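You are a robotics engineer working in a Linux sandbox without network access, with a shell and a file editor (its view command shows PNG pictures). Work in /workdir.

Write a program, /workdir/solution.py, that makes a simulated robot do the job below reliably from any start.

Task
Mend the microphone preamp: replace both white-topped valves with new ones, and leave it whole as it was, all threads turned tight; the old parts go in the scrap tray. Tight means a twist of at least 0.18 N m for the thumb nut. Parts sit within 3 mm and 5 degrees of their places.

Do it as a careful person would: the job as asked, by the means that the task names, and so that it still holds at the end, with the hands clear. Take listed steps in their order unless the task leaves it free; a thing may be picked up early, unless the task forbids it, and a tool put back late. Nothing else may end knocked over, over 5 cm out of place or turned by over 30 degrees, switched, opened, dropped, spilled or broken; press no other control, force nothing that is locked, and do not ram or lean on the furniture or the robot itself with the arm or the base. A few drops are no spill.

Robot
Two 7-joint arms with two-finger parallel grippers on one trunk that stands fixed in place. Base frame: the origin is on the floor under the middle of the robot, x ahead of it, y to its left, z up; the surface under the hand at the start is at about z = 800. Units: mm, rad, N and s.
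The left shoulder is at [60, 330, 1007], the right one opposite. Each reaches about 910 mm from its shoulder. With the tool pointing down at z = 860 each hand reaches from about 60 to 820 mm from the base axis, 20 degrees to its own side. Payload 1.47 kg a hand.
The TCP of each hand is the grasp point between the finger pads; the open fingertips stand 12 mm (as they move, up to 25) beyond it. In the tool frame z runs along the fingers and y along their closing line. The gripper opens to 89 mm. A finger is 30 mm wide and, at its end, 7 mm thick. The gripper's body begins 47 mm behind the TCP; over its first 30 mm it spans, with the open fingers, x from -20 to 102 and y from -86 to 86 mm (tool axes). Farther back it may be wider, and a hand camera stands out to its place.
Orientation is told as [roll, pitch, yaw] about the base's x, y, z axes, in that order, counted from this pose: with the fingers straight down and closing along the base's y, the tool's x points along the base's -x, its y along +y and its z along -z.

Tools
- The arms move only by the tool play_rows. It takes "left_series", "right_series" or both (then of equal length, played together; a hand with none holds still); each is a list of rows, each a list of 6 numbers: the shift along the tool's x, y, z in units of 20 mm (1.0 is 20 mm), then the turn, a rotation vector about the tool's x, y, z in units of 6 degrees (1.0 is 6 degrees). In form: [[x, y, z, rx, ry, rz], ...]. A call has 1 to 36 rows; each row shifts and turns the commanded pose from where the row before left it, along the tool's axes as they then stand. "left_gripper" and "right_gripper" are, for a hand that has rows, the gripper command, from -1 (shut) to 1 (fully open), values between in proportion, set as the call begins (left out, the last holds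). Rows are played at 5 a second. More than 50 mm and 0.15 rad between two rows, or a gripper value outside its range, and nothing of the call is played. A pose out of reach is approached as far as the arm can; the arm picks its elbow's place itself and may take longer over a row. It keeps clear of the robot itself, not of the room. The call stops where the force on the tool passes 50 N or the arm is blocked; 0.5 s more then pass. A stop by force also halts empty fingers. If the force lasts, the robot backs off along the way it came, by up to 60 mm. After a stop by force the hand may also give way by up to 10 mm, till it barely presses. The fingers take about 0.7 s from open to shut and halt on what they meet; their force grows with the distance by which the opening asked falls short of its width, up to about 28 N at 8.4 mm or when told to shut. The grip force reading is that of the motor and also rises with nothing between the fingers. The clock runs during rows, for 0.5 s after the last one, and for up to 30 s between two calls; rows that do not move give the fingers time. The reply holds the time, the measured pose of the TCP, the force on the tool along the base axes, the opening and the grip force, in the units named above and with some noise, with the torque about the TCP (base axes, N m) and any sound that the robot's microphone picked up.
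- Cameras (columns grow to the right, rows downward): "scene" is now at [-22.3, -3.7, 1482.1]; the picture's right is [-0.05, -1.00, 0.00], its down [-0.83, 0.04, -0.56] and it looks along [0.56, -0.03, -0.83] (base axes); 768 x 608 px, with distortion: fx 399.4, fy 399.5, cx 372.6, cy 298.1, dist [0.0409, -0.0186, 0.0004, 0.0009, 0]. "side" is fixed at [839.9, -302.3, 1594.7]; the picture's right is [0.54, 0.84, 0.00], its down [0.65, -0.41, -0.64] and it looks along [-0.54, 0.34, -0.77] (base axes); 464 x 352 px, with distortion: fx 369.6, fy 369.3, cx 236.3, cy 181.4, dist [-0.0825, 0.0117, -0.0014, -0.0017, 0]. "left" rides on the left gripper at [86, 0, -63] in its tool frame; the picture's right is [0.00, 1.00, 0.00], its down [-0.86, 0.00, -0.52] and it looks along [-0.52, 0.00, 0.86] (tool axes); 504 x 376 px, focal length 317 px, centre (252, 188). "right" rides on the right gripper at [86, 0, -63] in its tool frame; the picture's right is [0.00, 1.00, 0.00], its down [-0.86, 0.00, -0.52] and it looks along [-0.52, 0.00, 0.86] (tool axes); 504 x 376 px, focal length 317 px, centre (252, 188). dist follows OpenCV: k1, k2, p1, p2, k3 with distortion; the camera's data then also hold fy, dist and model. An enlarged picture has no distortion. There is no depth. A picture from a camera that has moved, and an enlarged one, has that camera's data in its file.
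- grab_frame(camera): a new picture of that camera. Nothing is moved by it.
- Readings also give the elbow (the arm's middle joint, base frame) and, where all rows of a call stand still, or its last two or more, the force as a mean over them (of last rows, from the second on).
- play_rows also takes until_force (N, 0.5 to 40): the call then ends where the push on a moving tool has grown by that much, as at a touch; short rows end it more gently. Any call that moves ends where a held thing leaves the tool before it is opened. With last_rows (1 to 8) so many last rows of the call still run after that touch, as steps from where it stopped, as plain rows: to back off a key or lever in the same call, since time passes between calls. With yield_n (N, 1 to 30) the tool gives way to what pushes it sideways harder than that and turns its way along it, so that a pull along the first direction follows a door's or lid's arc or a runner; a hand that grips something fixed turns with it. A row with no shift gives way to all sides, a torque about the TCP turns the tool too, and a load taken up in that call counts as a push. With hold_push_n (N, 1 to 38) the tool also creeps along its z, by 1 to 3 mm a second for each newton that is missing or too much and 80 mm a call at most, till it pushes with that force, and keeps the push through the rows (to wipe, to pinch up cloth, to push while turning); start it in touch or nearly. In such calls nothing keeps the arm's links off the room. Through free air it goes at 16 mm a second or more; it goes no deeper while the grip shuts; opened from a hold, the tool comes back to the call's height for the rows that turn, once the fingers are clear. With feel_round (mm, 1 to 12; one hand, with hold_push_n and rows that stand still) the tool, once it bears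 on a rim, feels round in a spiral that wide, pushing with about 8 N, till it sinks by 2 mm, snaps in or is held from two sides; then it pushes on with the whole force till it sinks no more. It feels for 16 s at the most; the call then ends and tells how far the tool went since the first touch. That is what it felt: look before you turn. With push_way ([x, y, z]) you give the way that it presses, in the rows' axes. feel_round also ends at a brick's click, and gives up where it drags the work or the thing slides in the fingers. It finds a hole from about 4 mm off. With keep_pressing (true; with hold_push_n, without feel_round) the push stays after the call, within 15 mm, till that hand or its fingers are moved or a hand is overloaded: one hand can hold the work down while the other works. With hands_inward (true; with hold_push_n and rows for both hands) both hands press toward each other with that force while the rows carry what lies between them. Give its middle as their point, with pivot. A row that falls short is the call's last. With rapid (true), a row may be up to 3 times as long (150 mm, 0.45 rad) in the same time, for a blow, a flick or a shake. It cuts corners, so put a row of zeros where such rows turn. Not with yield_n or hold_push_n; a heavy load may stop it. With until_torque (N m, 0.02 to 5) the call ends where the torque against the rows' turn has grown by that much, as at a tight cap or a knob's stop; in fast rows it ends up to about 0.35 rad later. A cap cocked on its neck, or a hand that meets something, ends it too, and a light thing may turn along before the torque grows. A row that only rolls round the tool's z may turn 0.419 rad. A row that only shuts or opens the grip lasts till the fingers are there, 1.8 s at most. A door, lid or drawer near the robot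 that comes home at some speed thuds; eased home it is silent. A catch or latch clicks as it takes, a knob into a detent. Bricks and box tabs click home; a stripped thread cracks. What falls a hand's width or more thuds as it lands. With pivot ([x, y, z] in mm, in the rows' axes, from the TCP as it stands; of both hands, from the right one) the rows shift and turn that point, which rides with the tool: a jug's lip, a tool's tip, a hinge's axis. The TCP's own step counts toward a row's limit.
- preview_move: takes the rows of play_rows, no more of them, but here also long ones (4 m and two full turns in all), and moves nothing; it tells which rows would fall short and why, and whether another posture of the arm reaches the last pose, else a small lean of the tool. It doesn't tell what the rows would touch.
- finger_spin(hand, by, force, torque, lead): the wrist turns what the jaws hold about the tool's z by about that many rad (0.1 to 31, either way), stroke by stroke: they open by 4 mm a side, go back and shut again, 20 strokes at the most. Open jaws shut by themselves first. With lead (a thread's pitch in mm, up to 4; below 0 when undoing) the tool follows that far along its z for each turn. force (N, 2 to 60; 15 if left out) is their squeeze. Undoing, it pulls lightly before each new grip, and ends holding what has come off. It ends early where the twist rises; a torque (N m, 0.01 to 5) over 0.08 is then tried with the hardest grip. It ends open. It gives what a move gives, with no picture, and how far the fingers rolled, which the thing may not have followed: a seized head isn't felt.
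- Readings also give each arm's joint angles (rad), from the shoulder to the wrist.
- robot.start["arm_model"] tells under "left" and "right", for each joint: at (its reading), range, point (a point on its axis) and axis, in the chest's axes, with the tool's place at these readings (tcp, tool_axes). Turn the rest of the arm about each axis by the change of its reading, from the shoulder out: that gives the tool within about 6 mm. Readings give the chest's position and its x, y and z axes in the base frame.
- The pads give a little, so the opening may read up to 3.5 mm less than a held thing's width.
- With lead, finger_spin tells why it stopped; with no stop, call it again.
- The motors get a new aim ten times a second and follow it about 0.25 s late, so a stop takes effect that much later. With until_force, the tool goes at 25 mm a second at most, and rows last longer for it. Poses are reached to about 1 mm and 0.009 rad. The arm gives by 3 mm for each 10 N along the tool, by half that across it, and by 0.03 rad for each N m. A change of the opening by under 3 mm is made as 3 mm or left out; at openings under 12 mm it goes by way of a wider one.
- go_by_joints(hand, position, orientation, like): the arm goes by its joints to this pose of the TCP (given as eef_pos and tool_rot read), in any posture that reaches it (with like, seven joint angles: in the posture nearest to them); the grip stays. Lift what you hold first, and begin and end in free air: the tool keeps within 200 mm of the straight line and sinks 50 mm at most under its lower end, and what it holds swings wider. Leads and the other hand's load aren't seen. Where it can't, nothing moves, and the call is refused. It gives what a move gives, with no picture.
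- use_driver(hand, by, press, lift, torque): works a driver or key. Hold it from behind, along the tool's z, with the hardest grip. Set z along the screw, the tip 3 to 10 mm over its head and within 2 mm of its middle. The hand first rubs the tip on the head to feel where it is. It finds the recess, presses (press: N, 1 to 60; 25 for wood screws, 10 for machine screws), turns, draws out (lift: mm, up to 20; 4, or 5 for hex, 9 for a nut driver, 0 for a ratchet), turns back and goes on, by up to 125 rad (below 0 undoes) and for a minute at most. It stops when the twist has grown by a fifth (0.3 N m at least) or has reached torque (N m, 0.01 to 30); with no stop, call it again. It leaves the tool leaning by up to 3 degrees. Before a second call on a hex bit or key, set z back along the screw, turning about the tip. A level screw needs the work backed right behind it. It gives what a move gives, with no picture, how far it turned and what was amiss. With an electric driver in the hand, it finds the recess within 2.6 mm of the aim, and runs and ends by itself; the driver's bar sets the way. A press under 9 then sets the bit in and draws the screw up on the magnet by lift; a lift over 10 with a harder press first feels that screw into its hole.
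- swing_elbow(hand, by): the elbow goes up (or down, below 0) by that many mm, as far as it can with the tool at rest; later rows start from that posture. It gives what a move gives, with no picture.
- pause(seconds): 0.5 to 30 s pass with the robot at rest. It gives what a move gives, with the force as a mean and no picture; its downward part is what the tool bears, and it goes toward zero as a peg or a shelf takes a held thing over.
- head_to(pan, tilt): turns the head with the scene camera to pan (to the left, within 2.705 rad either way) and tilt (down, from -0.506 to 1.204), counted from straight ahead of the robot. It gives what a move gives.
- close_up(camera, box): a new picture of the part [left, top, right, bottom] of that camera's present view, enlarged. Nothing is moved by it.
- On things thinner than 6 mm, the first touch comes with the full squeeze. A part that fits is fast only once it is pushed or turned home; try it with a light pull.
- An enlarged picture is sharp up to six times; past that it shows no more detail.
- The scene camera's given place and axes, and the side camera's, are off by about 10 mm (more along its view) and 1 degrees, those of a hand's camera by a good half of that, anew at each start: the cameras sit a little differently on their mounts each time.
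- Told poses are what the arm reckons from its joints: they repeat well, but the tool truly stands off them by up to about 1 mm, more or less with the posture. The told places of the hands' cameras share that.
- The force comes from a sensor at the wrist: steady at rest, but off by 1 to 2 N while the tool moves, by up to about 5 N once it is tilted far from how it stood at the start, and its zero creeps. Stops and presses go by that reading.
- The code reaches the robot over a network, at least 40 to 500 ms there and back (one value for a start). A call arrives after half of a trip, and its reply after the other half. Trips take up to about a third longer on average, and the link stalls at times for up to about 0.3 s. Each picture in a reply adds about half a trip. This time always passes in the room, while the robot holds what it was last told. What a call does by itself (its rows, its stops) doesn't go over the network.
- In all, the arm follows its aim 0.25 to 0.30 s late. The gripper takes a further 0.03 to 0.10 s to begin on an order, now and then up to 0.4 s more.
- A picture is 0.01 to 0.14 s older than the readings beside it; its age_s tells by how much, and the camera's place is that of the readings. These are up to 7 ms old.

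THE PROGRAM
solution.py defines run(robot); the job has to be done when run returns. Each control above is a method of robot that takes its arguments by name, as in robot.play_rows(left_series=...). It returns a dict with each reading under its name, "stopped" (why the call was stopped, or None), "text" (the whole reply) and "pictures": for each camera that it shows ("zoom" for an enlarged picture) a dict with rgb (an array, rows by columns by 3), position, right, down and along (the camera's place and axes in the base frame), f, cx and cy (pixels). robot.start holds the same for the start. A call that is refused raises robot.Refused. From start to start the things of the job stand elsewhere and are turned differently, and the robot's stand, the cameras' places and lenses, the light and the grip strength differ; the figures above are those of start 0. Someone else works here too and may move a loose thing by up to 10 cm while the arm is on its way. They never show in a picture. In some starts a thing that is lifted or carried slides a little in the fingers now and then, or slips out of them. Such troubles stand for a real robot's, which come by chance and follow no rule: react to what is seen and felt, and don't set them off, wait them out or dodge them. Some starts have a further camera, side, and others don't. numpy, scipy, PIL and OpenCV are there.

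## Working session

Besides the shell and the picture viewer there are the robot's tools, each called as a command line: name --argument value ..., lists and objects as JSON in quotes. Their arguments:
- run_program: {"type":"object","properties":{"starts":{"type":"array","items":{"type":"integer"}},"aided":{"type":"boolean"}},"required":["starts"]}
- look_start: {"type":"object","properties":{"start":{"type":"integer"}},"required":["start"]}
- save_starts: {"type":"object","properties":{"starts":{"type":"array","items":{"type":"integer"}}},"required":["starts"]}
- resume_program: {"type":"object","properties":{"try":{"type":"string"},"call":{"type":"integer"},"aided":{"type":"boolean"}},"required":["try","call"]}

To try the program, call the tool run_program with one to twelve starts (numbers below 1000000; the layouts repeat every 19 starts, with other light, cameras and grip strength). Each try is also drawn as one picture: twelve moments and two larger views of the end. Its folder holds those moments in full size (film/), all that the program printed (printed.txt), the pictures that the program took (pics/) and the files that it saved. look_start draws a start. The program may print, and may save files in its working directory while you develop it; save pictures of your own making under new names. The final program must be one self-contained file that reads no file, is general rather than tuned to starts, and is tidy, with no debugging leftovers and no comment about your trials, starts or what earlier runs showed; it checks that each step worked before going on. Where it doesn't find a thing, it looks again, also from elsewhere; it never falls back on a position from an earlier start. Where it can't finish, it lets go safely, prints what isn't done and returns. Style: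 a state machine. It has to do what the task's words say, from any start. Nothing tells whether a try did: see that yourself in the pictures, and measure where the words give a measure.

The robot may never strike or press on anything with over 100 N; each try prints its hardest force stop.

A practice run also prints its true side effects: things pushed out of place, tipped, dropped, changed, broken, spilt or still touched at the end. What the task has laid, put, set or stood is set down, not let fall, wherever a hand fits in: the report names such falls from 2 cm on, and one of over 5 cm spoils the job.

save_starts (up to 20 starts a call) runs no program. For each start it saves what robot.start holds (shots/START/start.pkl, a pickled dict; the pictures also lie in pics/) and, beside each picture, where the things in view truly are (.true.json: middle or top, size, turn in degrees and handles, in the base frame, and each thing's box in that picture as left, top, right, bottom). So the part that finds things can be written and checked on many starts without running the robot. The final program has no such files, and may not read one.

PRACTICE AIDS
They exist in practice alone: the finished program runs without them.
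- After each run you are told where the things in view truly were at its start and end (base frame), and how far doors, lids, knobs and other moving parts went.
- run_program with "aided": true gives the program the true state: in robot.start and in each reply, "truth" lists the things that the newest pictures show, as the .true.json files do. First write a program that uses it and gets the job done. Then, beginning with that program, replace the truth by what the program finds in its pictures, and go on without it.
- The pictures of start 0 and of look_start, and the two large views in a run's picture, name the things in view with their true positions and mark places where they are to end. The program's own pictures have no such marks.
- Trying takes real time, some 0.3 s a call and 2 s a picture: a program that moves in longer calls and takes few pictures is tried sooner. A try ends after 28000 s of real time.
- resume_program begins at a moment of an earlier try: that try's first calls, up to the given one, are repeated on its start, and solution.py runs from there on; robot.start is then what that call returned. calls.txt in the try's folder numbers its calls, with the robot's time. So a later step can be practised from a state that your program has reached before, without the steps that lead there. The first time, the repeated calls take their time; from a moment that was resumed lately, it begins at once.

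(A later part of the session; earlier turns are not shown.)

```bash
cd /workdir && cat src/a_base.py src/b_see.py
```

```text
"""Replace the white-topped valves of the microphone preamp.

The job is a state machine (class Job). Lengths are in mm, angles in rad, forces in N.
"""
import itertools
from collections import Counter
from contextlib import contextmanager, suppress
from dataclasses import dataclass, replace

import cv2
import numpy as np
from scipy import ndimage
from scipy.optimize import least_squares, minimize
from scipy.spatial.transform import Rotation

DEG = np.pi / 180
UP = np.array([0.0, 0.0, 1.0])
NO_POINTS = np.zeros((0, 3))

# Sizes of the things; the heights are counted from the floor.
TABLE = 800.0
CHASSIS_TOP = TABLE + 52
GUARD_SIZE = np.array([185.0, 51.0, 75.0])
GUARD_TOP = CHASSIS_TOP + GUARD_SIZE[2]
STUD_TOP = GUARD_TOP + 11
GUARD_PERCH = 13.5
NUT_RADIUS, NUT_HEIGHT, NUT_PITCH = 13.5, 15.0, 1.0
NUT_TOP = GUARD_TOP + NUT_HEIGHT
VALVE_RADIUS, VALVE_LENGTH = 11.0, 60.0
VALVE_FOOT = CHASSIS_TOP + 2
VALVE_TOP = VALVE_FOOT + VALVE_LENGTH
SOCKET_TOP = VALVE_FOOT + 7.2
SOCKETS = (-69.0, -27.0, 27.0, 69.0)
TRAY_SIZE = np.array([125.0, 80.0, 30.0])
TRAY_FLOOR = TABLE + 3
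HOLDER_SIZE = np.array([100.0, 45.0, 16.0])
NUT_SIZE = np.array([2 * NUT_RADIUS, 2 * NUT_RADIUS, NUT_HEIGHT])
LYING_VALVE = np.array([VALVE_LENGTH, 2 * VALVE_RADIUS, 2 * VALVE_RADIUS])
STANDING_VALVE = LYING_VALVE[::-1]
NUT_CIRCLES, SOCKET_CIRCLES, GUARD_CIRCLES = (13.1, 3.5), (13.0, 6.8), (4.4,)
CLUTTER_TOP = TABLE + 66
STAND_FRONT = 216.0


# ---------------------------------------------------------------- geometry

def unit(vector):
    return np.asarray(vector, float) / np.linalg.norm(vector)


def wrap(angle, period=2 * np.pi):
    return (angle + period / 2) % period - period / 2


def heading(angle):
    return np.array([np.cos(angle), np.sin(angle), 0.0])


def bearing(vector):
    return float(np.arctan2(vector[1], vector[0]))


def at(place, z):
    return np.array([place[0], place[1], z], float)


def turn(rotvec):
    return Rotation.from_rotvec(rotvec).as_matrix()


def rotvec_of(matrix):
    return Rotation.from_matrix(matrix).as_rotvec()


def angle_between(axes, other):
    return float(np.linalg.norm(rotvec_of(axes.T @ other)))


def frame(z, x):
    """Axes with the given z, and their x as near as can be to the given one."""
    z = unit(z)
    x = unit(x - z * np.dot(x, z))
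    return np.stack([x, np.cross(z, x), z], axis=1)


def downward(side, lean=0.0, toward=0.0):
    """Tool axes: fingers down, camera on the given side, then the fingers leaned toward a bearing."""
    return turn(-lean * heading(toward + np.pi / 2)) @ frame(-UP, heading(side))


def circle(radius, z=0.0, count=36):
    angles = np.linspace(0, 2 * np.pi, count, endpoint=False)
    return np.stack([radius * np.cos(angles), radius * np.sin(angles), np.full(count, z)], axis=1)


def corners(size):
    """Corners of a box that stands on the origin."""
    return np.array(list(itertools.product((-0.5, 0.5), (-0.5, 0.5), (0.0, 1.0)))) * size


def lattice(size, step=12.0):
    """Points throughout a box that stands on the origin."""
    shares = [np.linspace(low, low + 1, int(np.ceil(length / step)) + 1) for low, length in zip((-0.5, -0.5, 0), size)]
    return np.array(list(itertools.product(*shares))) * size


@dataclass
class Spot:
    """Where a thing is on the bench, and how it is turned about the vertical."""
    x: float
    y: float
    yaw: float = 0.0

    @property
    def xy(self):
        return np.array([self.x, self.y])

    def turned_to(self, yaw):
        return Spot(self.x, self.y, yaw)

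    def point(self, along=0.0, across=0.0, z=0.0):
        return self.carry(np.array([along, across, z]))

    def carry(self, points):
        """From the thing's own axes to the base frame."""
        c, s = np.cos(self.yaw), np.sin(self.yaw)
        return points @ np.array([[c, s, 0], [-s, c, 0], [0, 0, 1]]) + [self.x, self.y, 0.0]

    def own(self, points):
        """From the base frame to the thing's own axes."""
        c, s = np.cos(self.yaw), np.sin(self.yaw)
        return (points - [self.x, self.y, 0.0]) @ np.array([[c, -s, 0], [s, c, 0], [0, 0, 1]])

    def gap(self, other):
        return float(np.linalg.norm(self.xy - other.xy))


class Grid:
    """A rectangle of the bench in square cells; the first index runs along x."""

    def __init__(self, low, high, step):
        self.low, self.step = np.array(low[:2], float), step
        self.x, self.y = np.meshgrid(np.arange(low[0], high[0], step), np.arange(low[1], high[1], step),
                                     indexing="ij")
        self.shape = self.x.shape

    @classmethod
    def around(cls, middle, reach, step):
        return cls(np.asarray(middle[:2]) - reach, np.asarray(middle[:2]) + reach + step / 2, step)

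    def points(self, z):
        return np.stack([self.x, self.y, np.full(self.shape, z)], axis=-1)

    def place(self, index):
        return self.low + np.asarray(index) * self.step

    def cells(self, points):
        index = np.rint((points[..., :2] - self.low) / self.step).astype(int)
        return index[..., 0].clip(0, self.shape[0] - 1), index[..., 1].clip(0, self.shape[1] - 1)

    def read(self, values, points):
        return values[self.cells(points)]

    def distance_from(self, marked):
        return ndimage.distance_transform_edt(~marked) * self.step if marked.any() else np.full(self.shape, 1e3)

    def offsets(self, reach):
        """The level offsets of a square kernel's cells from its middle."""
        count = int(np.ceil(reach / self.step))
        return np.stack(np.mgrid[-count:count + 1, -count:count + 1, 0:1], axis=-1)[:, :, 0] * self.step

    def disc(self, radius, hole=0.0):
        """A round kernel."""
        distance = np.linalg.norm(self.offsets(radius), axis=-1)
        return ((distance <= radius) & (distance >= hole)).astype(np.uint8)

    def beyond(self, size, yaw, reach):
        """A kernel that tells how far its cells lie outside a rectangle (below 0: inside)."""
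        own = Spot(0, 0, yaw).own(self.offsets(np.linalg.norm(size[:2]) / 2 + 1.5 * reach))
        return (abs(own) - size / 2)[..., :2].max(axis=-1)


class View:
    """A picture with its camera.

    The mount corrects the camera's place and turn, in its own axes; blinds are convex bodies in its way."""

    def __init__(self, picture, mount=np.zeros(6), blinds=()):
        self.picture, self.blinds = picture, list(blinds)
        self.rgb = np.asarray(picture["rgb"], np.float32)
        axes = np.stack([picture["right"], picture["down"], picture["along"]], axis=1)
        self.origin = picture["position"] + axes @ mount[:3]
        self.axes = axes @ turn(mount[3:])
        self.focal = np.array([picture["f"], picture.get("fy", picture["f"])], float)
        self.centre = np.array([picture["cx"], picture["cy"]], float)
        self.dist = picture.get("dist")

    def project(self, points):
        local = (np.asarray(points, float) - self.origin) @ self.axes
        flat = local[..., :2] / np.maximum(local[..., 2:], 1.0)
        if self.dist is not None:
            k1, k2, p1, p2, k3 = self.dist
            x, y = flat[..., 0], flat[..., 1]
            r2 = np.minimum(x * x + y * y, 2.0)
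            gain = 1 + k1 * r2 + k2 * r2 ** 2 + k3 * r2 ** 3
            flat = np.stack([x * gain + 2 * p1 * x * y + p2 * (r2 + 2 * x * x),
                             y * gain + p1 * (r2 + 2 * y * y) + 2 * p2 * x * y], axis=-1)
        return flat * self.focal + self.centre - 0.5

    def covers(self, points, border=2):
        pixels = self.project(points)
        return ((pixels >= border) & (pixels <= np.array(self.rgb.shape[1::-1]) - 1 - border)).all(axis=-1)

    def pixel_size(self, point):
        return np.linalg.norm(point - self.origin) / self.focal[0]

    def sample(self, points, image=None):
        """The picture (or an image of its size) at a two-dimensional array of points."""
        pixels = self.project(points).astype(np.float32)
        return cv2.remap(self.rgb if image is None else image, pixels[..., 0], pixels[..., 1],
                         cv2.INTER_LINEAR, borderMode=cv2.BORDER_REPLICATE)

    def plan(self, grid, z):
        """The picture as a plan of the level at height z."""
        points = grid.points(z)
        ratio = grid.step / self.pixel_size(points[grid.shape[0] // 2, grid.shape[1] // 2])
        return self.sample(points, cv2.GaussianBlur(self.rgb, (0, 0), 0.4 * ratio) if ratio > 1.5 else None)

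    def onto(self, points, z):
        """Where the lines of sight through the points meet the level at height z."""
        rays = points - self.origin
        return self.origin + rays * ((z - self.origin[2]) / rays[..., 2:])

    def shadow(self, grid, body, z):
        """The cells at height z that a convex body hides."""
        body = body[body[:, 2] < self.origin[2] - 10]
        mask = np.zeros(grid.shape, np.uint8)
        if len(body) > 2:
            cells = np.clip((self.onto(body, z)[:, 1::-1] - grid.low[::-1]) / grid.step, -2e4, 2e4)
            cv2.fillConvexPoly(mask, cv2.convexHull(np.rint(cells).astype(np.int32)), 1)
        return mask > 0

    def shows(self, grid, z, bodies=()):
        """The cells at height z that are in the picture, and hidden neither by blinds nor by these bodies."""
        cells = self.covers(grid.points(z))
        for body in [*self.blinds, *bodies]:
            cells &= ~self.shadow(grid, body, z)
        return cells


# ---------------------------------------------------------------- seeing

GUARD_SHOWS = 0.8


def ramp(values, low, high):
    return np.clip((values - low) / (high - low), 0, 1).astype(np.float32)


def brightness(rgb):
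    return rgb.mean(axis=-1) + 4


def yellowness(rgb):
    """Near 1 on brass and wood; near 0 on grey, red and orange."""
    red, green, blue = np.moveaxis(rgb + 6, -1, 0)
    return ramp((green - blue) / green, 0.15, 0.35) * ramp(green / red, 0.52, 0.62) * ramp(red / green, 0.98, 1.08)


def brassiness(rgb):
    """Yellow, or the white and lemon of brass that glares."""
    red, green, blue = np.moveaxis(rgb, -1, 0)
    return np.maximum(yellowness(rgb), ramp(np.minimum(red, green), 195, 220))


def redness(rgb):
    red, green, blue = np.moveaxis(rgb + 6, -1, 0)
    return ramp(red / np.maximum(green, blue), 1.4, 2.0) * ramp(blue / green, 0.55, 0.7)


def woodiness(rgb):
    """The holder's wood and its white label, in a picture scaled so that the bench is 100."""
    red, green, blue = np.moveaxis(rgb + 4, -1, 0)
    wood = ramp((red - blue) / red, 0.22, 0.36) * ramp(green / red, 0.55, 0.65) * ramp(red, 70, 100)
    label = ramp(np.minimum(red, blue), 125, 145)
    return cv2.morphologyEx(np.maximum(wood, label), cv2.MORPH_CLOSE, np.ones((3, 3)))


def darkness(rgb):
    """The guard's dark grey, in a picture scaled so that the bench is 100."""
    return ramp(-rgb.max(axis=-1), -68, -52)


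def mean_in(image, kernel):
    return cv2.filter2D(image.astype(np.float32), -1, (kernel / kernel.sum()).astype(np.float32),
                        borderType=cv2.BORDER_REPLICATE)


def peak(image):
    return np.unravel_index(np.argmax(image), image.shape)


def descend(cost, start, step):
    simplex = start + np.vstack([np.zeros(len(start)), np.eye(len(start)) * step])
    return minimize(cost, start, method="Nelder-Mead", options=dict(initial_simplex=simplex, xatol=0.05, fatol=5e-4))


def outline(view, body, spot, count=120):
    """Points on the edge of a convex body as the view shows it, and the ways out from them.

    The points are in the body's axes, the ways out are level and in the base frame."""
    flat = view.onto(spot.carry(body), body[:, 2].max())
    hull = cv2.convexHull(flat[:, :2].astype(np.float32), returnPoints=False).ravel()
    following = np.roll(hull, -1)
    sides = flat[following] - flat[hull]
    lengths = np.linalg.norm(sides, axis=1)
    ends = np.cumsum(lengths)
    run = (np.arange(count) + 0.5) * ends[-1] / count
    side = np.searchsorted(ends, run)
    share = (1 - (ends[side] - run) / lengths[side])[:, None]
    points = body[hull[side]] * (1 - share) + body[following[side]] * share
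    return points, np.cross(sides[side], UP) / lengths[side, None]


def fit_outline(view, image, body, spot, widths=(5.0, 2.5, 1.0)):
    """Shift and turn a convex body till its outline lies where the image falls off. Gives its spot and that fall."""
    size = np.linalg.norm(body[:, :2], axis=1).max()
    pixel = view.pixel_size(spot.point(z=body[:, 2].max()))
    for width in np.maximum(widths, 1.2 * pixel):
        smooth = cv2.GaussianBlur(image, (0, 0), width / pixel)
        points, outward = outline(view, body, spot)

        def moved(change, start=spot):
            return Spot(start.x + change[0], start.y + change[1], start.yaw + change[2] / size)

        def rise(change):
            edge = moved(change).carry(points)
            both = view.project(np.stack([edge + outward * width, edge - outward * width]))
            outer, inner = ndimage.map_coordinates(smooth, [both[..., 1], both[..., 0]], order=1, mode="nearest")
            return float((outer - inner).mean())

        best = descend(rise, np.zeros(3), width)
        spot = moved(best.x)
    return spot, -best.fun


def find_circle(view, near, radii, reach):
    """Level circles round one middle, within reach of a point and at its height.

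    Gives their spot, and how well the picture's edges follow them (1 is all the way round)."""
    step = max(max(radii) / 40, 0.5 * view.pixel_size(near))
    grid = Grid.around(near, reach + max(radii) + 2, step)
    light = cv2.GaussianBlur(np.log(brightness(view.plan(grid, near[2]))), (0, 0), 1.8)
    slope = np.stack(np.gradient(light), axis=-1) @ [1, 1j]
    grain = slope ** 2 / (abs(slope) ** 2 + (3 * np.median(abs(slope))) ** 2 + 1e-9)
    offsets = grid.offsets(max(radii) + 2) @ [1, 1j, 0]
    weight = sum(np.exp(-((abs(offsets) - radius) / (2 * step)) ** 2) / np.sqrt(radius) for radius in radii)
    kernel = weight / weight.sum() * np.exp(2j * np.angle(offsets))
    score = sum(cv2.filter2D(np.float32(part(grain)), -1, np.float32(part(kernel))) for part in (np.real, np.imag))
    score *= np.linalg.norm(grid.points(near[2]) - near, axis=-1) < reach
    labels, _ = ndimage.label(score >= 0.85 * score.max())
    crown = (score - 0.85 * score.max() + 1e-6) * (labels == labels[peak(score)])
    return Spot(*grid.place(ndimage.center_of_mass(crown))), float(score.max())


def spot_nut(view, grid, foot, allowed=True):
    """The most nut-like patch on the grid: brass, as wide as the nut, with nothing yellow round it."""
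    z = foot + NUT_HEIGHT
    rgb = view.plan(grid, z)
    brass = brassiness(rgb) * view.covers(grid.points(z))
    score = mean_in(brass, grid.disc(12, 5)) - 2 * mean_in(yellowness(rgb), grid.disc(24, 19))
    light = brightness(rgb)
    if foot > TABLE:
        score *= ramp(mean_in(light, grid.disc(12, 5)) / mean_in(light, grid.disc(23, 17)), 1.0, 1.5)
    else:
        score -= mean_in(brass, grid.disc(24, 19))
    index = peak(score * allowed)
    return Spot(*grid.place(index)) if (score * allowed)[index] > 0.4 else None


def find_nut(view, near, reach, foot):
    """The nut's axis, if the nut stands at that height within reach of a place."""
    spot = spot_nut(view, Grid.around(near, reach, 1.0), foot)
    if spot is None:
        return None
    spot, roundness = find_circle(view, spot.point(z=foot + NUT_HEIGHT), NUT_CIRCLES, 7)
    return spot if roundness > 0.35 else None


def edge_strength(view, log_rgb, spot, size, z):
    """How clearly the long edges of a level rectangle show."""
    along = np.linspace(-0.48, 0.48, 48) * size[0]
    strength = 0.0
    for side in (-0.5, 0.5):
        lines = [np.stack([along, np.full(48, side * size[1] + off), np.full(48, z)], axis=1) for off in (-1.2, 1.2)]
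        first, second = view.sample(spot.carry(np.array(lines)), log_rgb)
        strength += np.tanh(np.linalg.norm((first - second).reshape(6, 8, 3).mean(axis=1), axis=1) / 0.4).mean()
    return strength


def find_guard_turn(view, hole, z=GUARD_TOP, span=np.pi / 2):
    """The spot of the guard's hole, turned within a span till it fits the guard's edges; and how clear these are."""
    blur = max(0.7, 0.6 / view.pixel_size(hole.point(z=z)))
    log_rgb = cv2.GaussianBlur(np.log(view.rgb + 8), (0, 0), blur)
    spots = [hole.turned_to(hole.yaw + change) for change in np.arange(-span, span, 0.2 * DEG)]
    strength = ndimage.gaussian_filter1d([edge_strength(view, log_rgb, spot, GUARD_SIZE, z) for spot in spots], 2)
    return spots[np.argmax(strength)], float(strength.max())


def read_socket(view, socket):
    """Whether a socket is empty, or holds an old valve (white top) or a sound one; the view is from above."""
    if find_circle(view, socket.point(z=SOCKET_TOP), SOCKET_CIRCLES, 6)[1] > 0.66:
        return "empty"
    chassis = np.array([[(along, across, CHASSIS_TOP) for along in range(-12, 13, 2)] for across in (-24, 24)])
    dome = np.array([circle(radius, VALVE_TOP - drop) for radius, drop in ((3, 5), (5, 6), (7, 7), (8.5, 9))])
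    ground, top = (brightness(view.sample(socket.carry(points))) for points in (chassis, dome))
    return "old" if np.percentile(top, 25) > 1.2 * np.median(ground) else "sound"


def read_tray(view, tray):
    """Points 2 mm apart on what lies in the red tray, and how many valves would cover as much."""
    points = tray.carry(Grid(8 - TRAY_SIZE / 2, TRAY_SIZE / 2 - 7, 2.0).points(TRAY_FLOOR + 10))
    grid = Grid.around(tray.xy, TRAY_SIZE[0], 2.0)
    covered = grid.read(view.shows(grid, TRAY_FLOOR + 10), points) & (redness(view.sample(points)) < 0.3)
    return points[large_patches(covered, 25)], int(np.ceil((4 * covered.sum() - 300) / 880))


def bare_bench(view, grid, open_cells):
    """Those of the open cells in which the view shows the bench's even grey."""
    log_rgb = cv2.GaussianBlur(np.log(view.plan(grid, TABLE) + 6), (0, 0), 1.6 / grid.step)
    light = log_rgb.mean(axis=-1)
    tint = log_rgb - light[..., None]
    slope = np.linalg.norm(np.gradient(log_rgb, grid.step, axis=(0, 1)), axis=(0, 3)) / np.sqrt(3)
    even = open_cells & (slope < 0.018) & (np.linalg.norm(tint, axis=-1) < 0.25)
    if even.sum() < 50:
        return even
    typical = even & (light >= np.median(light[even]))
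    change = light - np.median(light[typical])
    return (even & (np.linalg.norm(tint - np.median(tint[typical], axis=0), axis=-1) < 0.09)
            & (change > -0.7) & (change < 0.3))


def large_patches(mask, cells):
    labels, _ = ndimage.label(mask)
    return mask & (np.bincount(labels.ravel()) >= cells)[labels]


def find_box(looks, grid, sizes, allowed=True):
    """The size and the spot of a box that stands on the bench in one of these sizes, or None.

    A look is a view and an image of the box's colour in it."""
    best = (0.9, None)
    for (view, image), size in itertools.product(looks, sizes):
        z = TABLE + size[2]
        signed = (2 * view.sample(grid.points(z), image) - 1) * view.shows(grid, z)
        for yaw in np.arange(0, np.pi, 6 * DEG):
            beyond = grid.beyond(size, yaw, 14)
            score = (mean_in(signed, beyond < -1) - mean_in(signed, (beyond > 2) & (beyond < 14))) * allowed
            if score.max() > best[0]:
                best = (score.max(), (view, image, Spot(*grid.place(peak(score)), yaw)))
    if best[1] is None:
        return None
    view, image, near = best[1]
    fits = [(size, *fit_outline(view, image, corners(size) + UP * TABLE, near)) for size in sizes]
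    size, spot, _ = max(fits, key=lambda fit: fit[2])
    return size, spot.turned_to(wrap(spot.yaw, np.pi))


def spot_valves(view, grid, bare, allowed):
    """Spots at which something as large as a lying valve breaks the bare bench."""
    light = np.log(brightness(view.plan(grid, TABLE + VALVE_RADIUS)))
    weight = cv2.GaussianBlur(bare.astype(np.float32), (0, 0), 12 / grid.step)
    bench = cv2.GaussianBlur(light * bare, (0, 0), 12 / grid.step) / (weight + 1e-6)
    other = ramp(cv2.dilate(abs(light - bench), np.ones((2, 2))), 0.1, 0.45) * (allowed & ~bare & (weight > 0.02))
    scores = []
    yaws = np.arange(0, np.pi, 10 * DEG)
    for yaw in yaws:
        beyond = grid.beyond(LYING_VALVE - [4, 0, 0], yaw, 11)
        rim = (beyond > 3) & (beyond < 11)
        scores.append((mean_in(other, beyond < -3) - 1.3 * mean_in(other, rim)) * ramp(mean_in(bare, rim), 0.1, 0.3))
    score, found = np.max(scores, axis=0), []
    while score.max() > 0.45:
        index = peak(score)
        found.append(Spot(*grid.place(index), yaws[np.argmax([each[index] for each in scores])]))
        along, across = np.moveaxis(abs(found[-1].own(grid.points(0))[..., :2]), -1, 0)
        score[(along < 45) & (across < 20)] = 0
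    return found


def valve_marks():
    """What a valve shows, as pairs of points of which the second is the lighter one.

    A point is (from the pins' ends, sideways, toward the viewer). Gives the pairs, and for each the weight of its
    contrast, the weight of a contrast either way, and whether it tells that the top is dark."""
    heights = np.linspace(42.5, 57.5, 12)
    radii = np.interp(heights, [42, 48, 52, 55, 56, 60], [11, 11, 9.2, 5.5, 2.6, 0])
    slopes = np.arctan(-np.gradient(radii, heights))
    dome = [[(height + gap * np.sin(slope), side * (radius + gap * np.cos(slope)), 0) for gap in (-1.2, 1.2)]
            for height, radius, slope in zip(heights, radii, slopes) for side in (-1, 1)]
    collar = [[(height, side * across, 5.5) for height in (44.5, 36)] for side in (-1, 1) for across in (8, 9, 10)]
    micas = [[(height + step, 9.6 * np.sin(arc), 9.6 * np.cos(arc)) for step in (off, 0)]
             for height in (15.0, 39.3) for arc in np.linspace(-1.1, 1.1, 9) for off in (-1.6, 1.6)]
    anode, glass = ([[(height, side * (radius + gap), 0) for gap in (-1.2, 1.2)]
                     for height in np.linspace(18, 36, 8) for side in (-1, 1)] for radius in (6.0, VALVE_RADIUS))
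    plain = [[(height, side * (across + gap), 0) for gap in (-0.8, 0.8)] for side in (-1, 1)
             for height, across in ((0, 8), (0, 10), (2, 9), (3, 10.5), (4.5, 9), (-3.6, 2), (-3.6, 4), (-6, 1))]
    ends = [[(54.3 - height, side * across, 0), (height, side * across, 0)] for side in (-1, 1)
            for height, across in ((-3, 1), (-3, 2), (-1, 4), (-1, 5.5), (8, 9), (11, 9.5))]
    parts = [(dome, 0.28, 0, 1), (collar, 0.12, 0, 1), (ends, 0.1, 0, 1), (micas, 0.35, 0, 0), (anode, 0.15, 0, 0),
             (glass, 0.1, 0, 0), (plain, 0, -0.15, 0)]
    return (np.concatenate([part[0] for part in parts]),
            *np.array([(signed / len(pairs), either / len(pairs), top) for pairs, signed, either, top in parts
                       for _ in pairs]).T)


VALVE_PAIRS, VALVE_SIGNED, VALVE_EITHER, VALVE_DARK = valve_marks()


def valve_match(view, log_light, middles, ways, white=False):
    """How well valves with these middles, and these ways from pins to top, match the picture (1 is very well)."""
    sideways = np.cross(ways, view.origin - middles)
    sideways /= np.linalg.norm(sideways, axis=-1, keepdims=True)
    axes = np.stack([ways, sideways, np.cross(sideways, ways)], axis=1)
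    points = middles[:, None] + (VALVE_PAIRS.reshape(-1, 3) - [VALVE_LENGTH / 2, 0, 0]) @ axes
    pixels = view.project(points)
    light = ndimage.map_coordinates(log_light, [pixels[..., 1], pixels[..., 0]], order=1, mode="nearest")
    contrast = np.tanh((light[:, 1::2] - light[:, ::2]) / 0.3)
    return contrast @ (VALVE_SIGNED * (1 - 2 * white * VALVE_DARK)) + abs(contrast) @ VALVE_EITHER


def valve_light(view, point, blur):
    return cv2.GaussianBlur(np.log(brightness(view.rgb) + 6), (0, 0), max(0.5, blur / view.pixel_size(point)))


def find_valve(view, near, reach=6.0, sweep=12 * DEG, white=False):
    """A lying valve close to a spot, either way round. Gives its spot (yaw: from pins to top) and its match."""
    z = TABLE + VALVE_RADIUS

    def match(log_light, poses):
        poses = np.atleast_2d(poses)
        yaws = near.yaw + poses[:, 2] / 25
        return valve_match(view, log_light, near.carry(np.c_[poses[:, :2], np.full(len(poses), z)]),
                           np.stack([np.cos(yaws), np.sin(yaws), 0 * yaws], axis=1), white)

    rough, sharp = (valve_light(view, near.point(z=z), blur) for blur in (0.7, 0.4))
    results = []
    for flip in (0, np.pi):
        poses = np.array(list(itertools.product(np.arange(-reach - 3, reach + 3.1, 1.0),
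                                                np.arange(-reach, reach + 0.1, 1.5),
                                                25 * (flip + np.arange(-sweep, sweep + 0.01, 4 * DEG)))))
        rough_match = np.concatenate([match(rough, some) for some in np.array_split(poses, 20)])
        results += [descend(lambda pose: -match(sharp, pose)[0], start, 0.7)
                    for start in poses[np.argsort(-rough_match)[:3]]]
    best = min(results, key=lambda result: result.fun)
    return Spot(*near.point(*best.x[:2])[:2], wrap(near.yaw + best.x[2] / 25)), -best.fun
```

```bash
cd /workdir && cat src/c_hand.py src/d_bench.py
```

```text
# ---------------------------------------------------------------- the hands

CAMERA = np.array([86.0, 0.0, -63.0])
SIGHT = np.array([-0.5175, 0.0, 0.8557])
LEVEL_LEAN = 31.2 * DEG
FULL_OPENING = 88.9
WRIST = 247.0
STILL = [0.0] * 6


class Trouble(Exception):
    """A step did not work out; the job may try it again."""


class Missing(Trouble):
    """A thing is not where it was taken to be."""

    def __init__(self, name, what="is not where it was"):
        super().__init__(f"the {name} {what}")
        self.name = name


class Slipped(Missing):
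    """A thing has left the fingers."""


class Link:
    """The robot, and its newest reply."""

    def __init__(self, robot):
        self.robot = robot
        self.reply = robot.start

    def call(self, control, **arguments):
        try:
            self.reply = getattr(self.robot, control)(**arguments)
        except self.robot.Refused as refusal:
            raise Trouble(f"{control} was refused: {refusal}") from None
        return self.reply

    def picture(self, camera, box=None):
        if box is None:
            return self.robot.grab_frame(camera=camera)["pictures"][camera]
        return self.robot.close_up(camera=camera, box=box)["pictures"]["zoom"]


def fingertip(opening):
    """How far the fingertips stand beyond the TCP."""
    return float(np.interp(opening, [0, 22, 33, 44, 58, 71, 89], [25, 25.8, 25.6, 24.3, 22.1, 19.1, 13]))


def finger_points(opening, side):
    """Points on one finger and its links, in the tool's axes; the lowest lie closest together."""
    tip, inner = fingertip(opening), opening / 2
    points = []
    for height in (0, 5, 10, 15, 22, 30, 40, 52):
        points += [(x, side * y, tip - height) for x in np.linspace(-15, 15, 11 if height < 16 else 5)
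                   for y in (inner, inner + 8)]
        if height >= 10:
            points += [(x, side * (inner + np.interp(height, [35, 52], [17, 21])), tip - height)
                       for x in np.linspace(-12, 12, 7)]
    knuckle = np.array([62 + 0.36 * (opening - 22), -45])
    for y, z in [*np.linspace([inner + 21, tip - 52], knuckle, 5)[1:], knuckle - [0, 20]]:
        points += [(x, side * y, z) for x in (-15, 0, 15)]
    return np.array(points)


def body_points():
    """Points on the gripper's body, the box on its back, the camera with its bracket, and the wrist."""
    boxes = [((48, 108, 33), 0, -80), ((72, 106, 70), 0, -150), ((30, 40, 42), -48, -119),
             ((36, 36, 45), 88, -95), ((40, 20, 40), 55, -125)]
    return np.vstack([lattice(np.array(size), 14) + (x, 0, z) for size, x, z in boxes]
                     + [circle(50, z, 16) for z in range(-165, -310, -20)])


BODY_POINTS = body_points()


def hand_points(opening):
    return np.vstack([finger_points(opening, -1), finger_points(opening, 1), BODY_POINTS])


def sight_pose(target, distance, axes):
    """The place of the TCP from which the hand's camera looks at the target."""
    return target - axes @ (SIGHT * distance + CAMERA)


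class Hand:
    """One arm. It keeps count of its commanded pose, from which all rows go on.

    Its mount is its camera's error, its bias is how far off it reckons its own place."""

    def __init__(self, link, name):
        self.link, self.name = link, name
        start = link.robot.start
        model = start["arm_model"][name]
        self.shoulder = np.array(start["chest position"]) + model["point"][0]
        self.roll_sign = -np.sign(np.dot(model["axis"][6], model["tool_axes"][2]))
        self.mount, self.bias = np.zeros(6), np.zeros(3)
        self.place, self.axes = self.measured()

    def read(self, reading):
        return np.array(self.link.reply[f"{self.name}_{reading}"], float)

    @property
    def opening(self):
        return float(self.read("gripper_width"))

    def measured(self):
        turned = Rotation.from_euler("xyz", self.read("tool_rot")).as_matrix()
        return self.read("eef_pos") - self.bias, turned @ downward(np.pi)

    def sync(self):
        self.place, self.axes = self.measured()

    def outward(self, place):
        return bearing(place[:2] - self.shoulder[:2])

    def stance(self, place, axes):
        """How far the wrist is from the shoulder, and how far its last joint is from the middle of its range."""
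        to_shoulder = self.shoulder - (place - WRIST * axes[:, 2])
        along = to_shoulder @ axes[:, 2]
        across = to_shoulder - along * axes[:, 2]
        stretch = np.hypot(along, np.linalg.norm(across) - 76)
        to_elbow = to_shoulder * 0.55 + UP * np.sqrt(max(325 ** 2 - stretch ** 2 / 4, 0)) * 0.5
        return stretch, float(np.arctan2(-to_elbow @ axes[:, 1], -to_elbow @ axes[:, 0]))

    def reaches(self, place, axes, farthest=636):
        stretch, roll = self.stance(place, axes)
        return 230 < stretch < farthest and abs(roll) < 155 * DEG

    def eased(self, place, axes):
        """The pose, leaned outward as little as it takes to reach it."""
        hinge = -heading(self.outward(place) + np.pi / 2)
        options = [turn(hinge * lean) @ axes for lean in np.arange(0, 46, 2) * DEG]
        return place, next((each for each in options if self.stance(place, each)[0] < 630), axes)

    def angles(self, place, axes, roll=None):
        """The camera's side and the lean, counted so that the last joint stays within its range."""
        swing = np.cross(-UP, axes[:, 2])
        swing *= np.arccos(np.clip(-axes[2, 2], -1, 1)) / max(np.linalg.norm(swing), 1e-9)
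        roll = self.stance(place, axes)[1] if roll is None else roll
        expected = self.outward(place - WRIST * axes[:, 2]) + roll
        return np.array([expected + wrap(bearing(turn(-swing) @ axes[:, 0]) - expected), swing[0], swing[1]])

    def path(self, poses, step=45.0, sweep=0.14):
        """Legs of evenly spaced poses, from the commanded pose through the given ones."""
        place = self.place
        angles = self.angles(place, self.axes, self.roll_sign * self.read("joint angles")[6])
        legs = []
        for goal, axes in poses:
            change = self.angles(goal, axes) - angles
            if abs(wrap(change[0])) < 10 * DEG and np.linalg.norm(goal - place) < 100:
                change[0] = wrap(change[0])
            turning = abs(change[0]) + np.linalg.norm(change[1:])
            count = int(max(1, np.ceil(np.linalg.norm(goal - place) / step), np.ceil(turning / sweep)))
            leg = []
            for share in np.arange(1, count + 1) / count:
                side, *swing = angles + change * share
                leg.append((place + (goal - place) * share, turn([*swing, 0.0]) @ downward(side)))
            legs.append(leg)
            place, angles = goal, angles + change
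        return legs

    def rows(self, poses):
        place, axes, rows = self.place, self.axes, []
        for goal, goal_axes in poses:
            rows.append([*map(float, axes.T @ (goal - place) / 20),
                         *map(float, rotvec_of(axes.T @ goal_axes) / (6 * DEG))])
            place, axes = goal, goal_axes
        return rows

    def play(self, rows, opening=None, **options):
        if opening is not None:
            options[f"{self.name}_gripper"] = float(np.clip(2 * opening / FULL_OPENING - 1, -1, 1))
        return self.link.call("play_rows", **{f"{self.name}_series": rows}, **options)

    def mind_elbow(self):
        """Keep the elbow off the trunk, and the right one turned in, clear of the shelf on the wall."""
        line = unit(self.place - WRIST * self.axes[:, 2] - self.shoulder)
        elbow = self.read("elbow") - self.shoulder
        elbow, up = elbow - line * (elbow @ line), UP - line * line[2]
        swivel = np.arctan2(elbow @ np.cross(up, line), elbow @ up)
        if abs(swivel) > 62 * DEG or (self.name == "right" and 3 * DEG < swivel < 28 * DEG):
            rise = np.linalg.norm(elbow) * np.linalg.norm(up) * (np.cos(44 * DEG) - np.cos(swivel))
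            if abs(rise) > 10:
                self.link.call("swing_elbow", hand=self.name, by=float(rise))
                self.sync()

    def is_at(self, place, axes, slack):
        now, now_axes = self.measured()
        return np.linalg.norm(now - place) < 6 * slack and angle_between(now_axes, axes) < 3 * DEG * slack

    def follow(self, poses, opening=None, step=45.0, slack=1.0):
        """Go through free air by way of the poses; a last stretch that falls short is tried once more."""
        for goals in (poses, poses[-1:]):
            way = [pose for leg in self.path(goals, step) for pose in leg + leg[-1:]]
            for part in np.array_split(np.arange(len(way)), np.ceil(len(way) / 7) if step > 20 else 1):
                stopped = self.play(self.rows([way[index] for index in part]), opening)["stopped"]
                if stopped:
                    self.sync()
                    raise Trouble(f"the {self.name} hand was stopped: {stopped}")
                self.place, self.axes = way[part[-1]]
                if part[-1] < len(way) - 1:
                    self.mind_elbow()
            if self.is_at(*poses[-1], slack):
                return
            self.sync()
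            self.mind_elbow()
        raise Trouble(f"the {self.name} hand fell short of its aim")

    def go(self, place, axes=None, opening=None, step=45.0):
        self.follow([(place, self.axes if axes is None else axes)], opening, step)

    def settle(self, place, axes=None, opening=None, step=45.0):
        """Go, and take up what the arm misses by."""
        axes = self.axes if axes is None else axes
        self.go(place, axes, opening, step)
        if np.linalg.norm(self.measured()[0] - place) > 0.3:
            self.sync()
            self.go(place, axes)

    def creep(self, goal, force, slowly):
        length = np.linalg.norm(goal - self.place)
        slowly = min(slowly, length)
        marks = np.r_[np.linspace(0, length - slowly, int(np.ceil((length - slowly) / 3.5)) + 1)[1:],
                      np.linspace(length - slowly, length, int(np.ceil(slowly / 0.6)) + 1)[1:]]
        rows = self.rows([(self.place + (goal - self.place) * mark / length, self.axes) for mark in marks])
        for first in range(0, len(rows), 36):
            if self.play(rows[first:first + 36], until_force=force)["stopped"]:
                self.sync()
                return True
        self.place = goal
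        return False

    def feel(self, goal, force=2.5, slowly=0.0):
        """Go straight toward the goal, the last mm slowly, till the tool is pushed against. Tells whether it is.

        The force reading jumps at times, so a touch counts only if it comes again at the same place."""
        way, touched_at = unit(goal - self.place), None
        while self.creep(goal, force, slowly):
            if touched_at is not None and (self.place - touched_at) @ way < 1.0:
                return True
            if (goal - self.place) @ way < 1.5:
                return False
            touched_at, slowly = self.place, np.inf
        return False

    def press(self, rows, force, **options):
        """Play rows while pushing down, then ease off. Gives the height under the push, and the reply."""
        down = list(map(float, -self.axes[2]))
        reply = self.play(rows, hold_push_n=force, push_way=down, **options)
        height = self.measured()[0][2]
        self.play([STILL] * 8, hold_push_n=2, push_way=down, yield_n=1)
        self.sync()
        return height, reply

    def blinds(self):
        """What stands in the camera's way, in the tool's axes."""
        swelling = corners(np.full(3, 8.0)) - 4 * UP
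        return [(finger_points(self.opening, side)[:-9, None] + swelling).reshape(-1, 3) for side in (-1, 1)]

    def view(self, target=None, reach=None):
        """A picture by the hand's camera; with a target, enlarged to the part within reach of it."""
        place, axes = self.measured()
        blinds = [body @ axes.T + place for body in self.blinds()]
        picture = self.link.picture(self.name, None if target is None else self.box_round(target, reach))
        return View(dict(picture, position=picture["position"] - self.bias), self.mount, blinds)

    def box_round(self, target, reach):
        place, axes = self.measured()
        whole = dict(self.link.robot.start["pictures"][self.name], position=place + axes @ CAMERA,
                     right=axes[:, 1], down=axes @ np.cross(SIGHT, [0, 1, 0]), along=axes @ SIGHT)
        view = View(whole, self.mount)
        size = np.array(view.rgb.shape[1::-1], float)
        half = size / 2 * np.clip(2 * reach / view.pixel_size(target) / size[1], 1 / 6, 1)
        middle = np.clip(view.project(target), half, size - half)
        return [int(round(side)) for side in (*(middle - half), *(middle + half))]


def fit_mount(sightings, guess):
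    """The camera's error on its mount, and the nut's place, from sightings of the nut's top.

    A sighting is (picture, line of sight in the camera's axes, expected error in mm)."""
    def misses(values):
        out = [values[:3] / 6, values[3:6] / (0.7 * DEG), [(values[8] - NUT_TOP) / 0.7]]
        for picture, ray, error in sightings:
            view = View(picture, values[:6])
            out.append((view.onto(view.origin + view.axes @ ray, values[8]) - values[6:])[:2] / error)
        return np.concatenate(out)

    best = least_squares(misses, np.r_[np.zeros(6), guess.xy, NUT_TOP], loss="soft_l1", f_scale=2,
                         x_scale=[1, 1, 1, 0.01, 0.01, 0.01, 1, 1, 1])
    return best.x[:6], Spot(*best.x[6:8]), best.fun[7:]


# ---------------------------------------------------------------- the bench

@dataclass(eq=False)
class Thing:
    """A box that stands for a thing, or for a part of one."""
    name: str
    size: np.ndarray
    spot: Spot
    foot: float = TABLE

    @property
    def top(self):
        return self.spot.point(z=self.foot + self.size[2])

    def raised(self, by):
        return replace(self, foot=self.foot + by)

    def shifted(self, by):
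        return replace(self, spot=Spot(*(self.spot.xy + by[:2]), self.spot.yaw))

    def corners(self, margin=0.0):
        return self.spot.carry(corners(self.size + [2 * margin, 2 * margin, 0]) + UP * self.foot)

    def points(self):
        return self.spot.carry(lattice(self.size) + UP * self.foot)

    def distance(self, points):
        beyond = abs(self.spot.own(points) - UP * (self.foot + self.size[2] / 2)) - self.size / 2
        outside = np.linalg.norm(np.maximum(beyond, 0), axis=-1)
        if self.name != "tray":
            return outside
        from_wall = -beyond[..., :2].max(axis=-1) - 3
        return np.where(from_wall > 0, np.hypot(from_wall, outside), outside)

    def level_distance(self, points):
        return np.linalg.norm(np.maximum(abs(self.spot.own(points)) - self.size / 2, 0)[..., :2], axis=-1)


def lying_valve(view, near, name):
    """The new or stray valve that lies close to a spot, and how well it matches the picture."""
    spot, match = find_valve(view, near, 8.0, 20 * DEG, white=name == "stray valve")
    return Thing(name, LYING_VALVE, spot), match


class Bench:
    """What is known of the preamp, of the loose things on and round it, and of the room between them."""

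    def __init__(self):
        self.stud = Spot(450.0, 0.0)
        self.sockets = dict.fromkeys(SOCKETS, "unseen")
        self.things = []
        self.scrap = NO_POINTS
        self.front = np.inf
        self.bare = self.free = False
        self.grid = self.top = self.clutter = self.from_clutter = None

    def all(self, name):
        return [thing for thing in self.things if thing.name == name]

    def one(self, name):
        if not self.all(name):
            raise Missing(name, "is not in sight")
        return self.all(name)[0]

    def forget(self, *names):
        self.things = [thing for thing in self.things if thing.name not in names]

    @contextmanager
    def supposing(self, thing, moved):
        """The bench as it would be with a thing moved."""
        things, self.things = self.things, [other for other in self.things if other is not thing] + [moved]
        try:
            yield
        finally:
            self.things = things

    def on_preamp(self, name, size, along=0.0, across=0.0, foot=CHASSIS_TOP):
        return Thing(name, np.array(size, float), Spot(*self.stud.point(along, across)[:2], self.stud.yaw), foot)

    def preamp(self):
        parts = [self.on_preamp("chassis", (232, 132, 52), across=-30, foot=TABLE),
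                 *(self.on_preamp("knob", (24, 12, 38), along, 41, TABLE) for along in (-86, 86)),
                 self.on_preamp("transformers", (210, 55, 62), across=-65),
                 self.on_preamp("stud", (5, 5, STUD_TOP - CHASSIS_TOP))]
        return parts + [self.on_preamp("seated valve", STANDING_VALVE, along, foot=VALVE_FOOT)
                        for along, content in self.sockets.items() if content != "empty"]

    def clearance(self, points, but=None):
        """How far the points are from all things but one; what is low down is left to the touch."""
        gap = min(thing.distance(points).min() for thing in self.preamp() + self.things if thing is not but)
        if self.grid is None:
            return gap
        high = points[points[:, 2] > TABLE + 25]
        above = np.maximum(high[:, 2] - CLUTTER_TOP, 0)
        return min(gap, np.hypot(self.grid.read(self.from_clutter, high), above).min(initial=gap))

    def room_for(self, size, keep_free):
        """For each cell, how ill it suits a thing of that size: it is bare, and best away from all else."""
        grid, points = self.grid, self.grid.points(TABLE)
        free = self.free & (self.from_clutter > 20) & (grid.x > self.front)
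        for thing in self.preamp() + self.things:
            free &= thing.level_distance(points) > 3
        wanted = np.zeros(grid.shape, bool)
        wanted[grid.cells(keep_free[keep_free[:, 2] < TABLE + size[2] + 20])] = True
        cost = sum(weight * np.maximum(reach - grid.distance_from(cells), 0) ** 2
                   for cells, reach, weight in ((~free, 20, 0.3), (~self.top, 35, 0.1), (wanted, 40, 0.15)))
        return np.where(grid.distance_from(~free) > 3, cost, np.inf).astype(np.float32)

    def read(self, views, lacking, white):
        """Make out the bare bench, and the lacking things, in views from above. Gives spots that may hold a valve."""
        grid = self.grid = self.grid or Grid((STAND_FRONT, self.stud.y - 220), (960, self.stud.y + 320), 2.0)
        solids = [thing.corners(1) for thing in self.preamp() + self.all("guard")]
        shown = [view.shows(grid, TABLE, solids) for view in views]
        bares = [bare_bench(view, grid, cells) for view, cells in zip(views, shown)]
        bare = self.bare = self.bare | large_patches(np.any(bares, axis=0), 800)
        top = np.maximum.accumulate(np.maximum.accumulate(bare, axis=0)[:, ::-1], axis=1)[:, ::-1]
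        near_top = cv2.dilate(top.astype(np.uint8), grid.disc(14)) > 0
        self.top = top
        self.clutter = top & ~self.filled(bare) & np.any(shown, axis=0)
        overhead = [grid.read(cells, view.onto(grid.points(TABLE + 35), TABLE)) for view, cells in zip(views, bares)]
        self.free |= self.filled(bare) & self.filled(np.any(overhead, axis=0))
        self.read_boxes(views, bares, lacking)
        if "nut" in lacking:
            self.read_nut(views)
        self.sort_out_clutter()
        return self.likely_valves(views, bares, [cells & near_top for cells in shown], white)

    def filled(self, cells):
        return cv2.morphologyEx(cells.astype(np.uint8), cv2.MORPH_CLOSE, self.grid.disc(4)) > 0

    def sort_out_clutter(self):
        """Clutter is what stands on the bench and is none of the known things; under these the bench is free."""
        for thing in self.preamp() + self.things:
            near = thing.level_distance(self.grid.points(TABLE)) <= 14
            self.clutter &= ~near
            self.front = min(self.front, thing.corners()[:, 0].min())
            if thing in self.things and thing.foot == TABLE:
                self.free |= near & self.top
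        self.from_clutter = self.grid.distance_from(cv2.erode(self.clutter.astype(np.uint8), self.grid.disc(6)) > 0)

    def beside_preamp(self):
        return self.top & (self.preamp()[0].level_distance(self.grid.points(TABLE)) > 10)

    def read_boxes(self, views, bares, lacking):
        balanced = [(view, view.rgb * 100 / np.median(view.plan(self.grid, TABLE)[bare], axis=0))
                    for view, bare in zip(views, bares) if bare.any()]
        for name, sizes, colour in (("tray", [TRAY_SIZE], redness), ("holder", [HOLDER_SIZE], woodiness),
                                    ("guard", [GUARD_SIZE, GUARD_SIZE[[0, 2, 1]]], darkness)):
            if name in lacking:
                box = find_box([(view, colour(rgb)) for view, rgb in balanced], self.grid, sizes, self.beside_preamp())
                if box is not None:
                    self.things.append(Thing(name, *box))

    def read_nut(self, views):
        for view in views:
            spot = spot_nut(view, self.grid, TABLE, self.beside_preamp())
            spot = spot and find_nut(view, spot.xy, 20, TABLE)
            if spot is not None and not self.all("nut"):
                self.things.append(Thing("nut", NUT_SIZE, spot))

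    def likely_valves(self, views, bares, shown, white):
        found, spots = [], []
        for view, bare, cells in zip(views, bares, shown):
            cells = cells & view.shows(self.grid, TABLE + VALVE_RADIUS, [thing.corners(1) for thing in self.things])
            found += [find_valve(view, spot, white=each) for spot in spot_valves(view, self.grid, bare, cells)
                      for each in {False, white}]
        for spot, match in sorted(found, key=lambda pair: -pair[1]):
            if match > 0.25 and all(spot.gap(other) > 20 for other in spots):
                spots.append(spot)
        return spots
```

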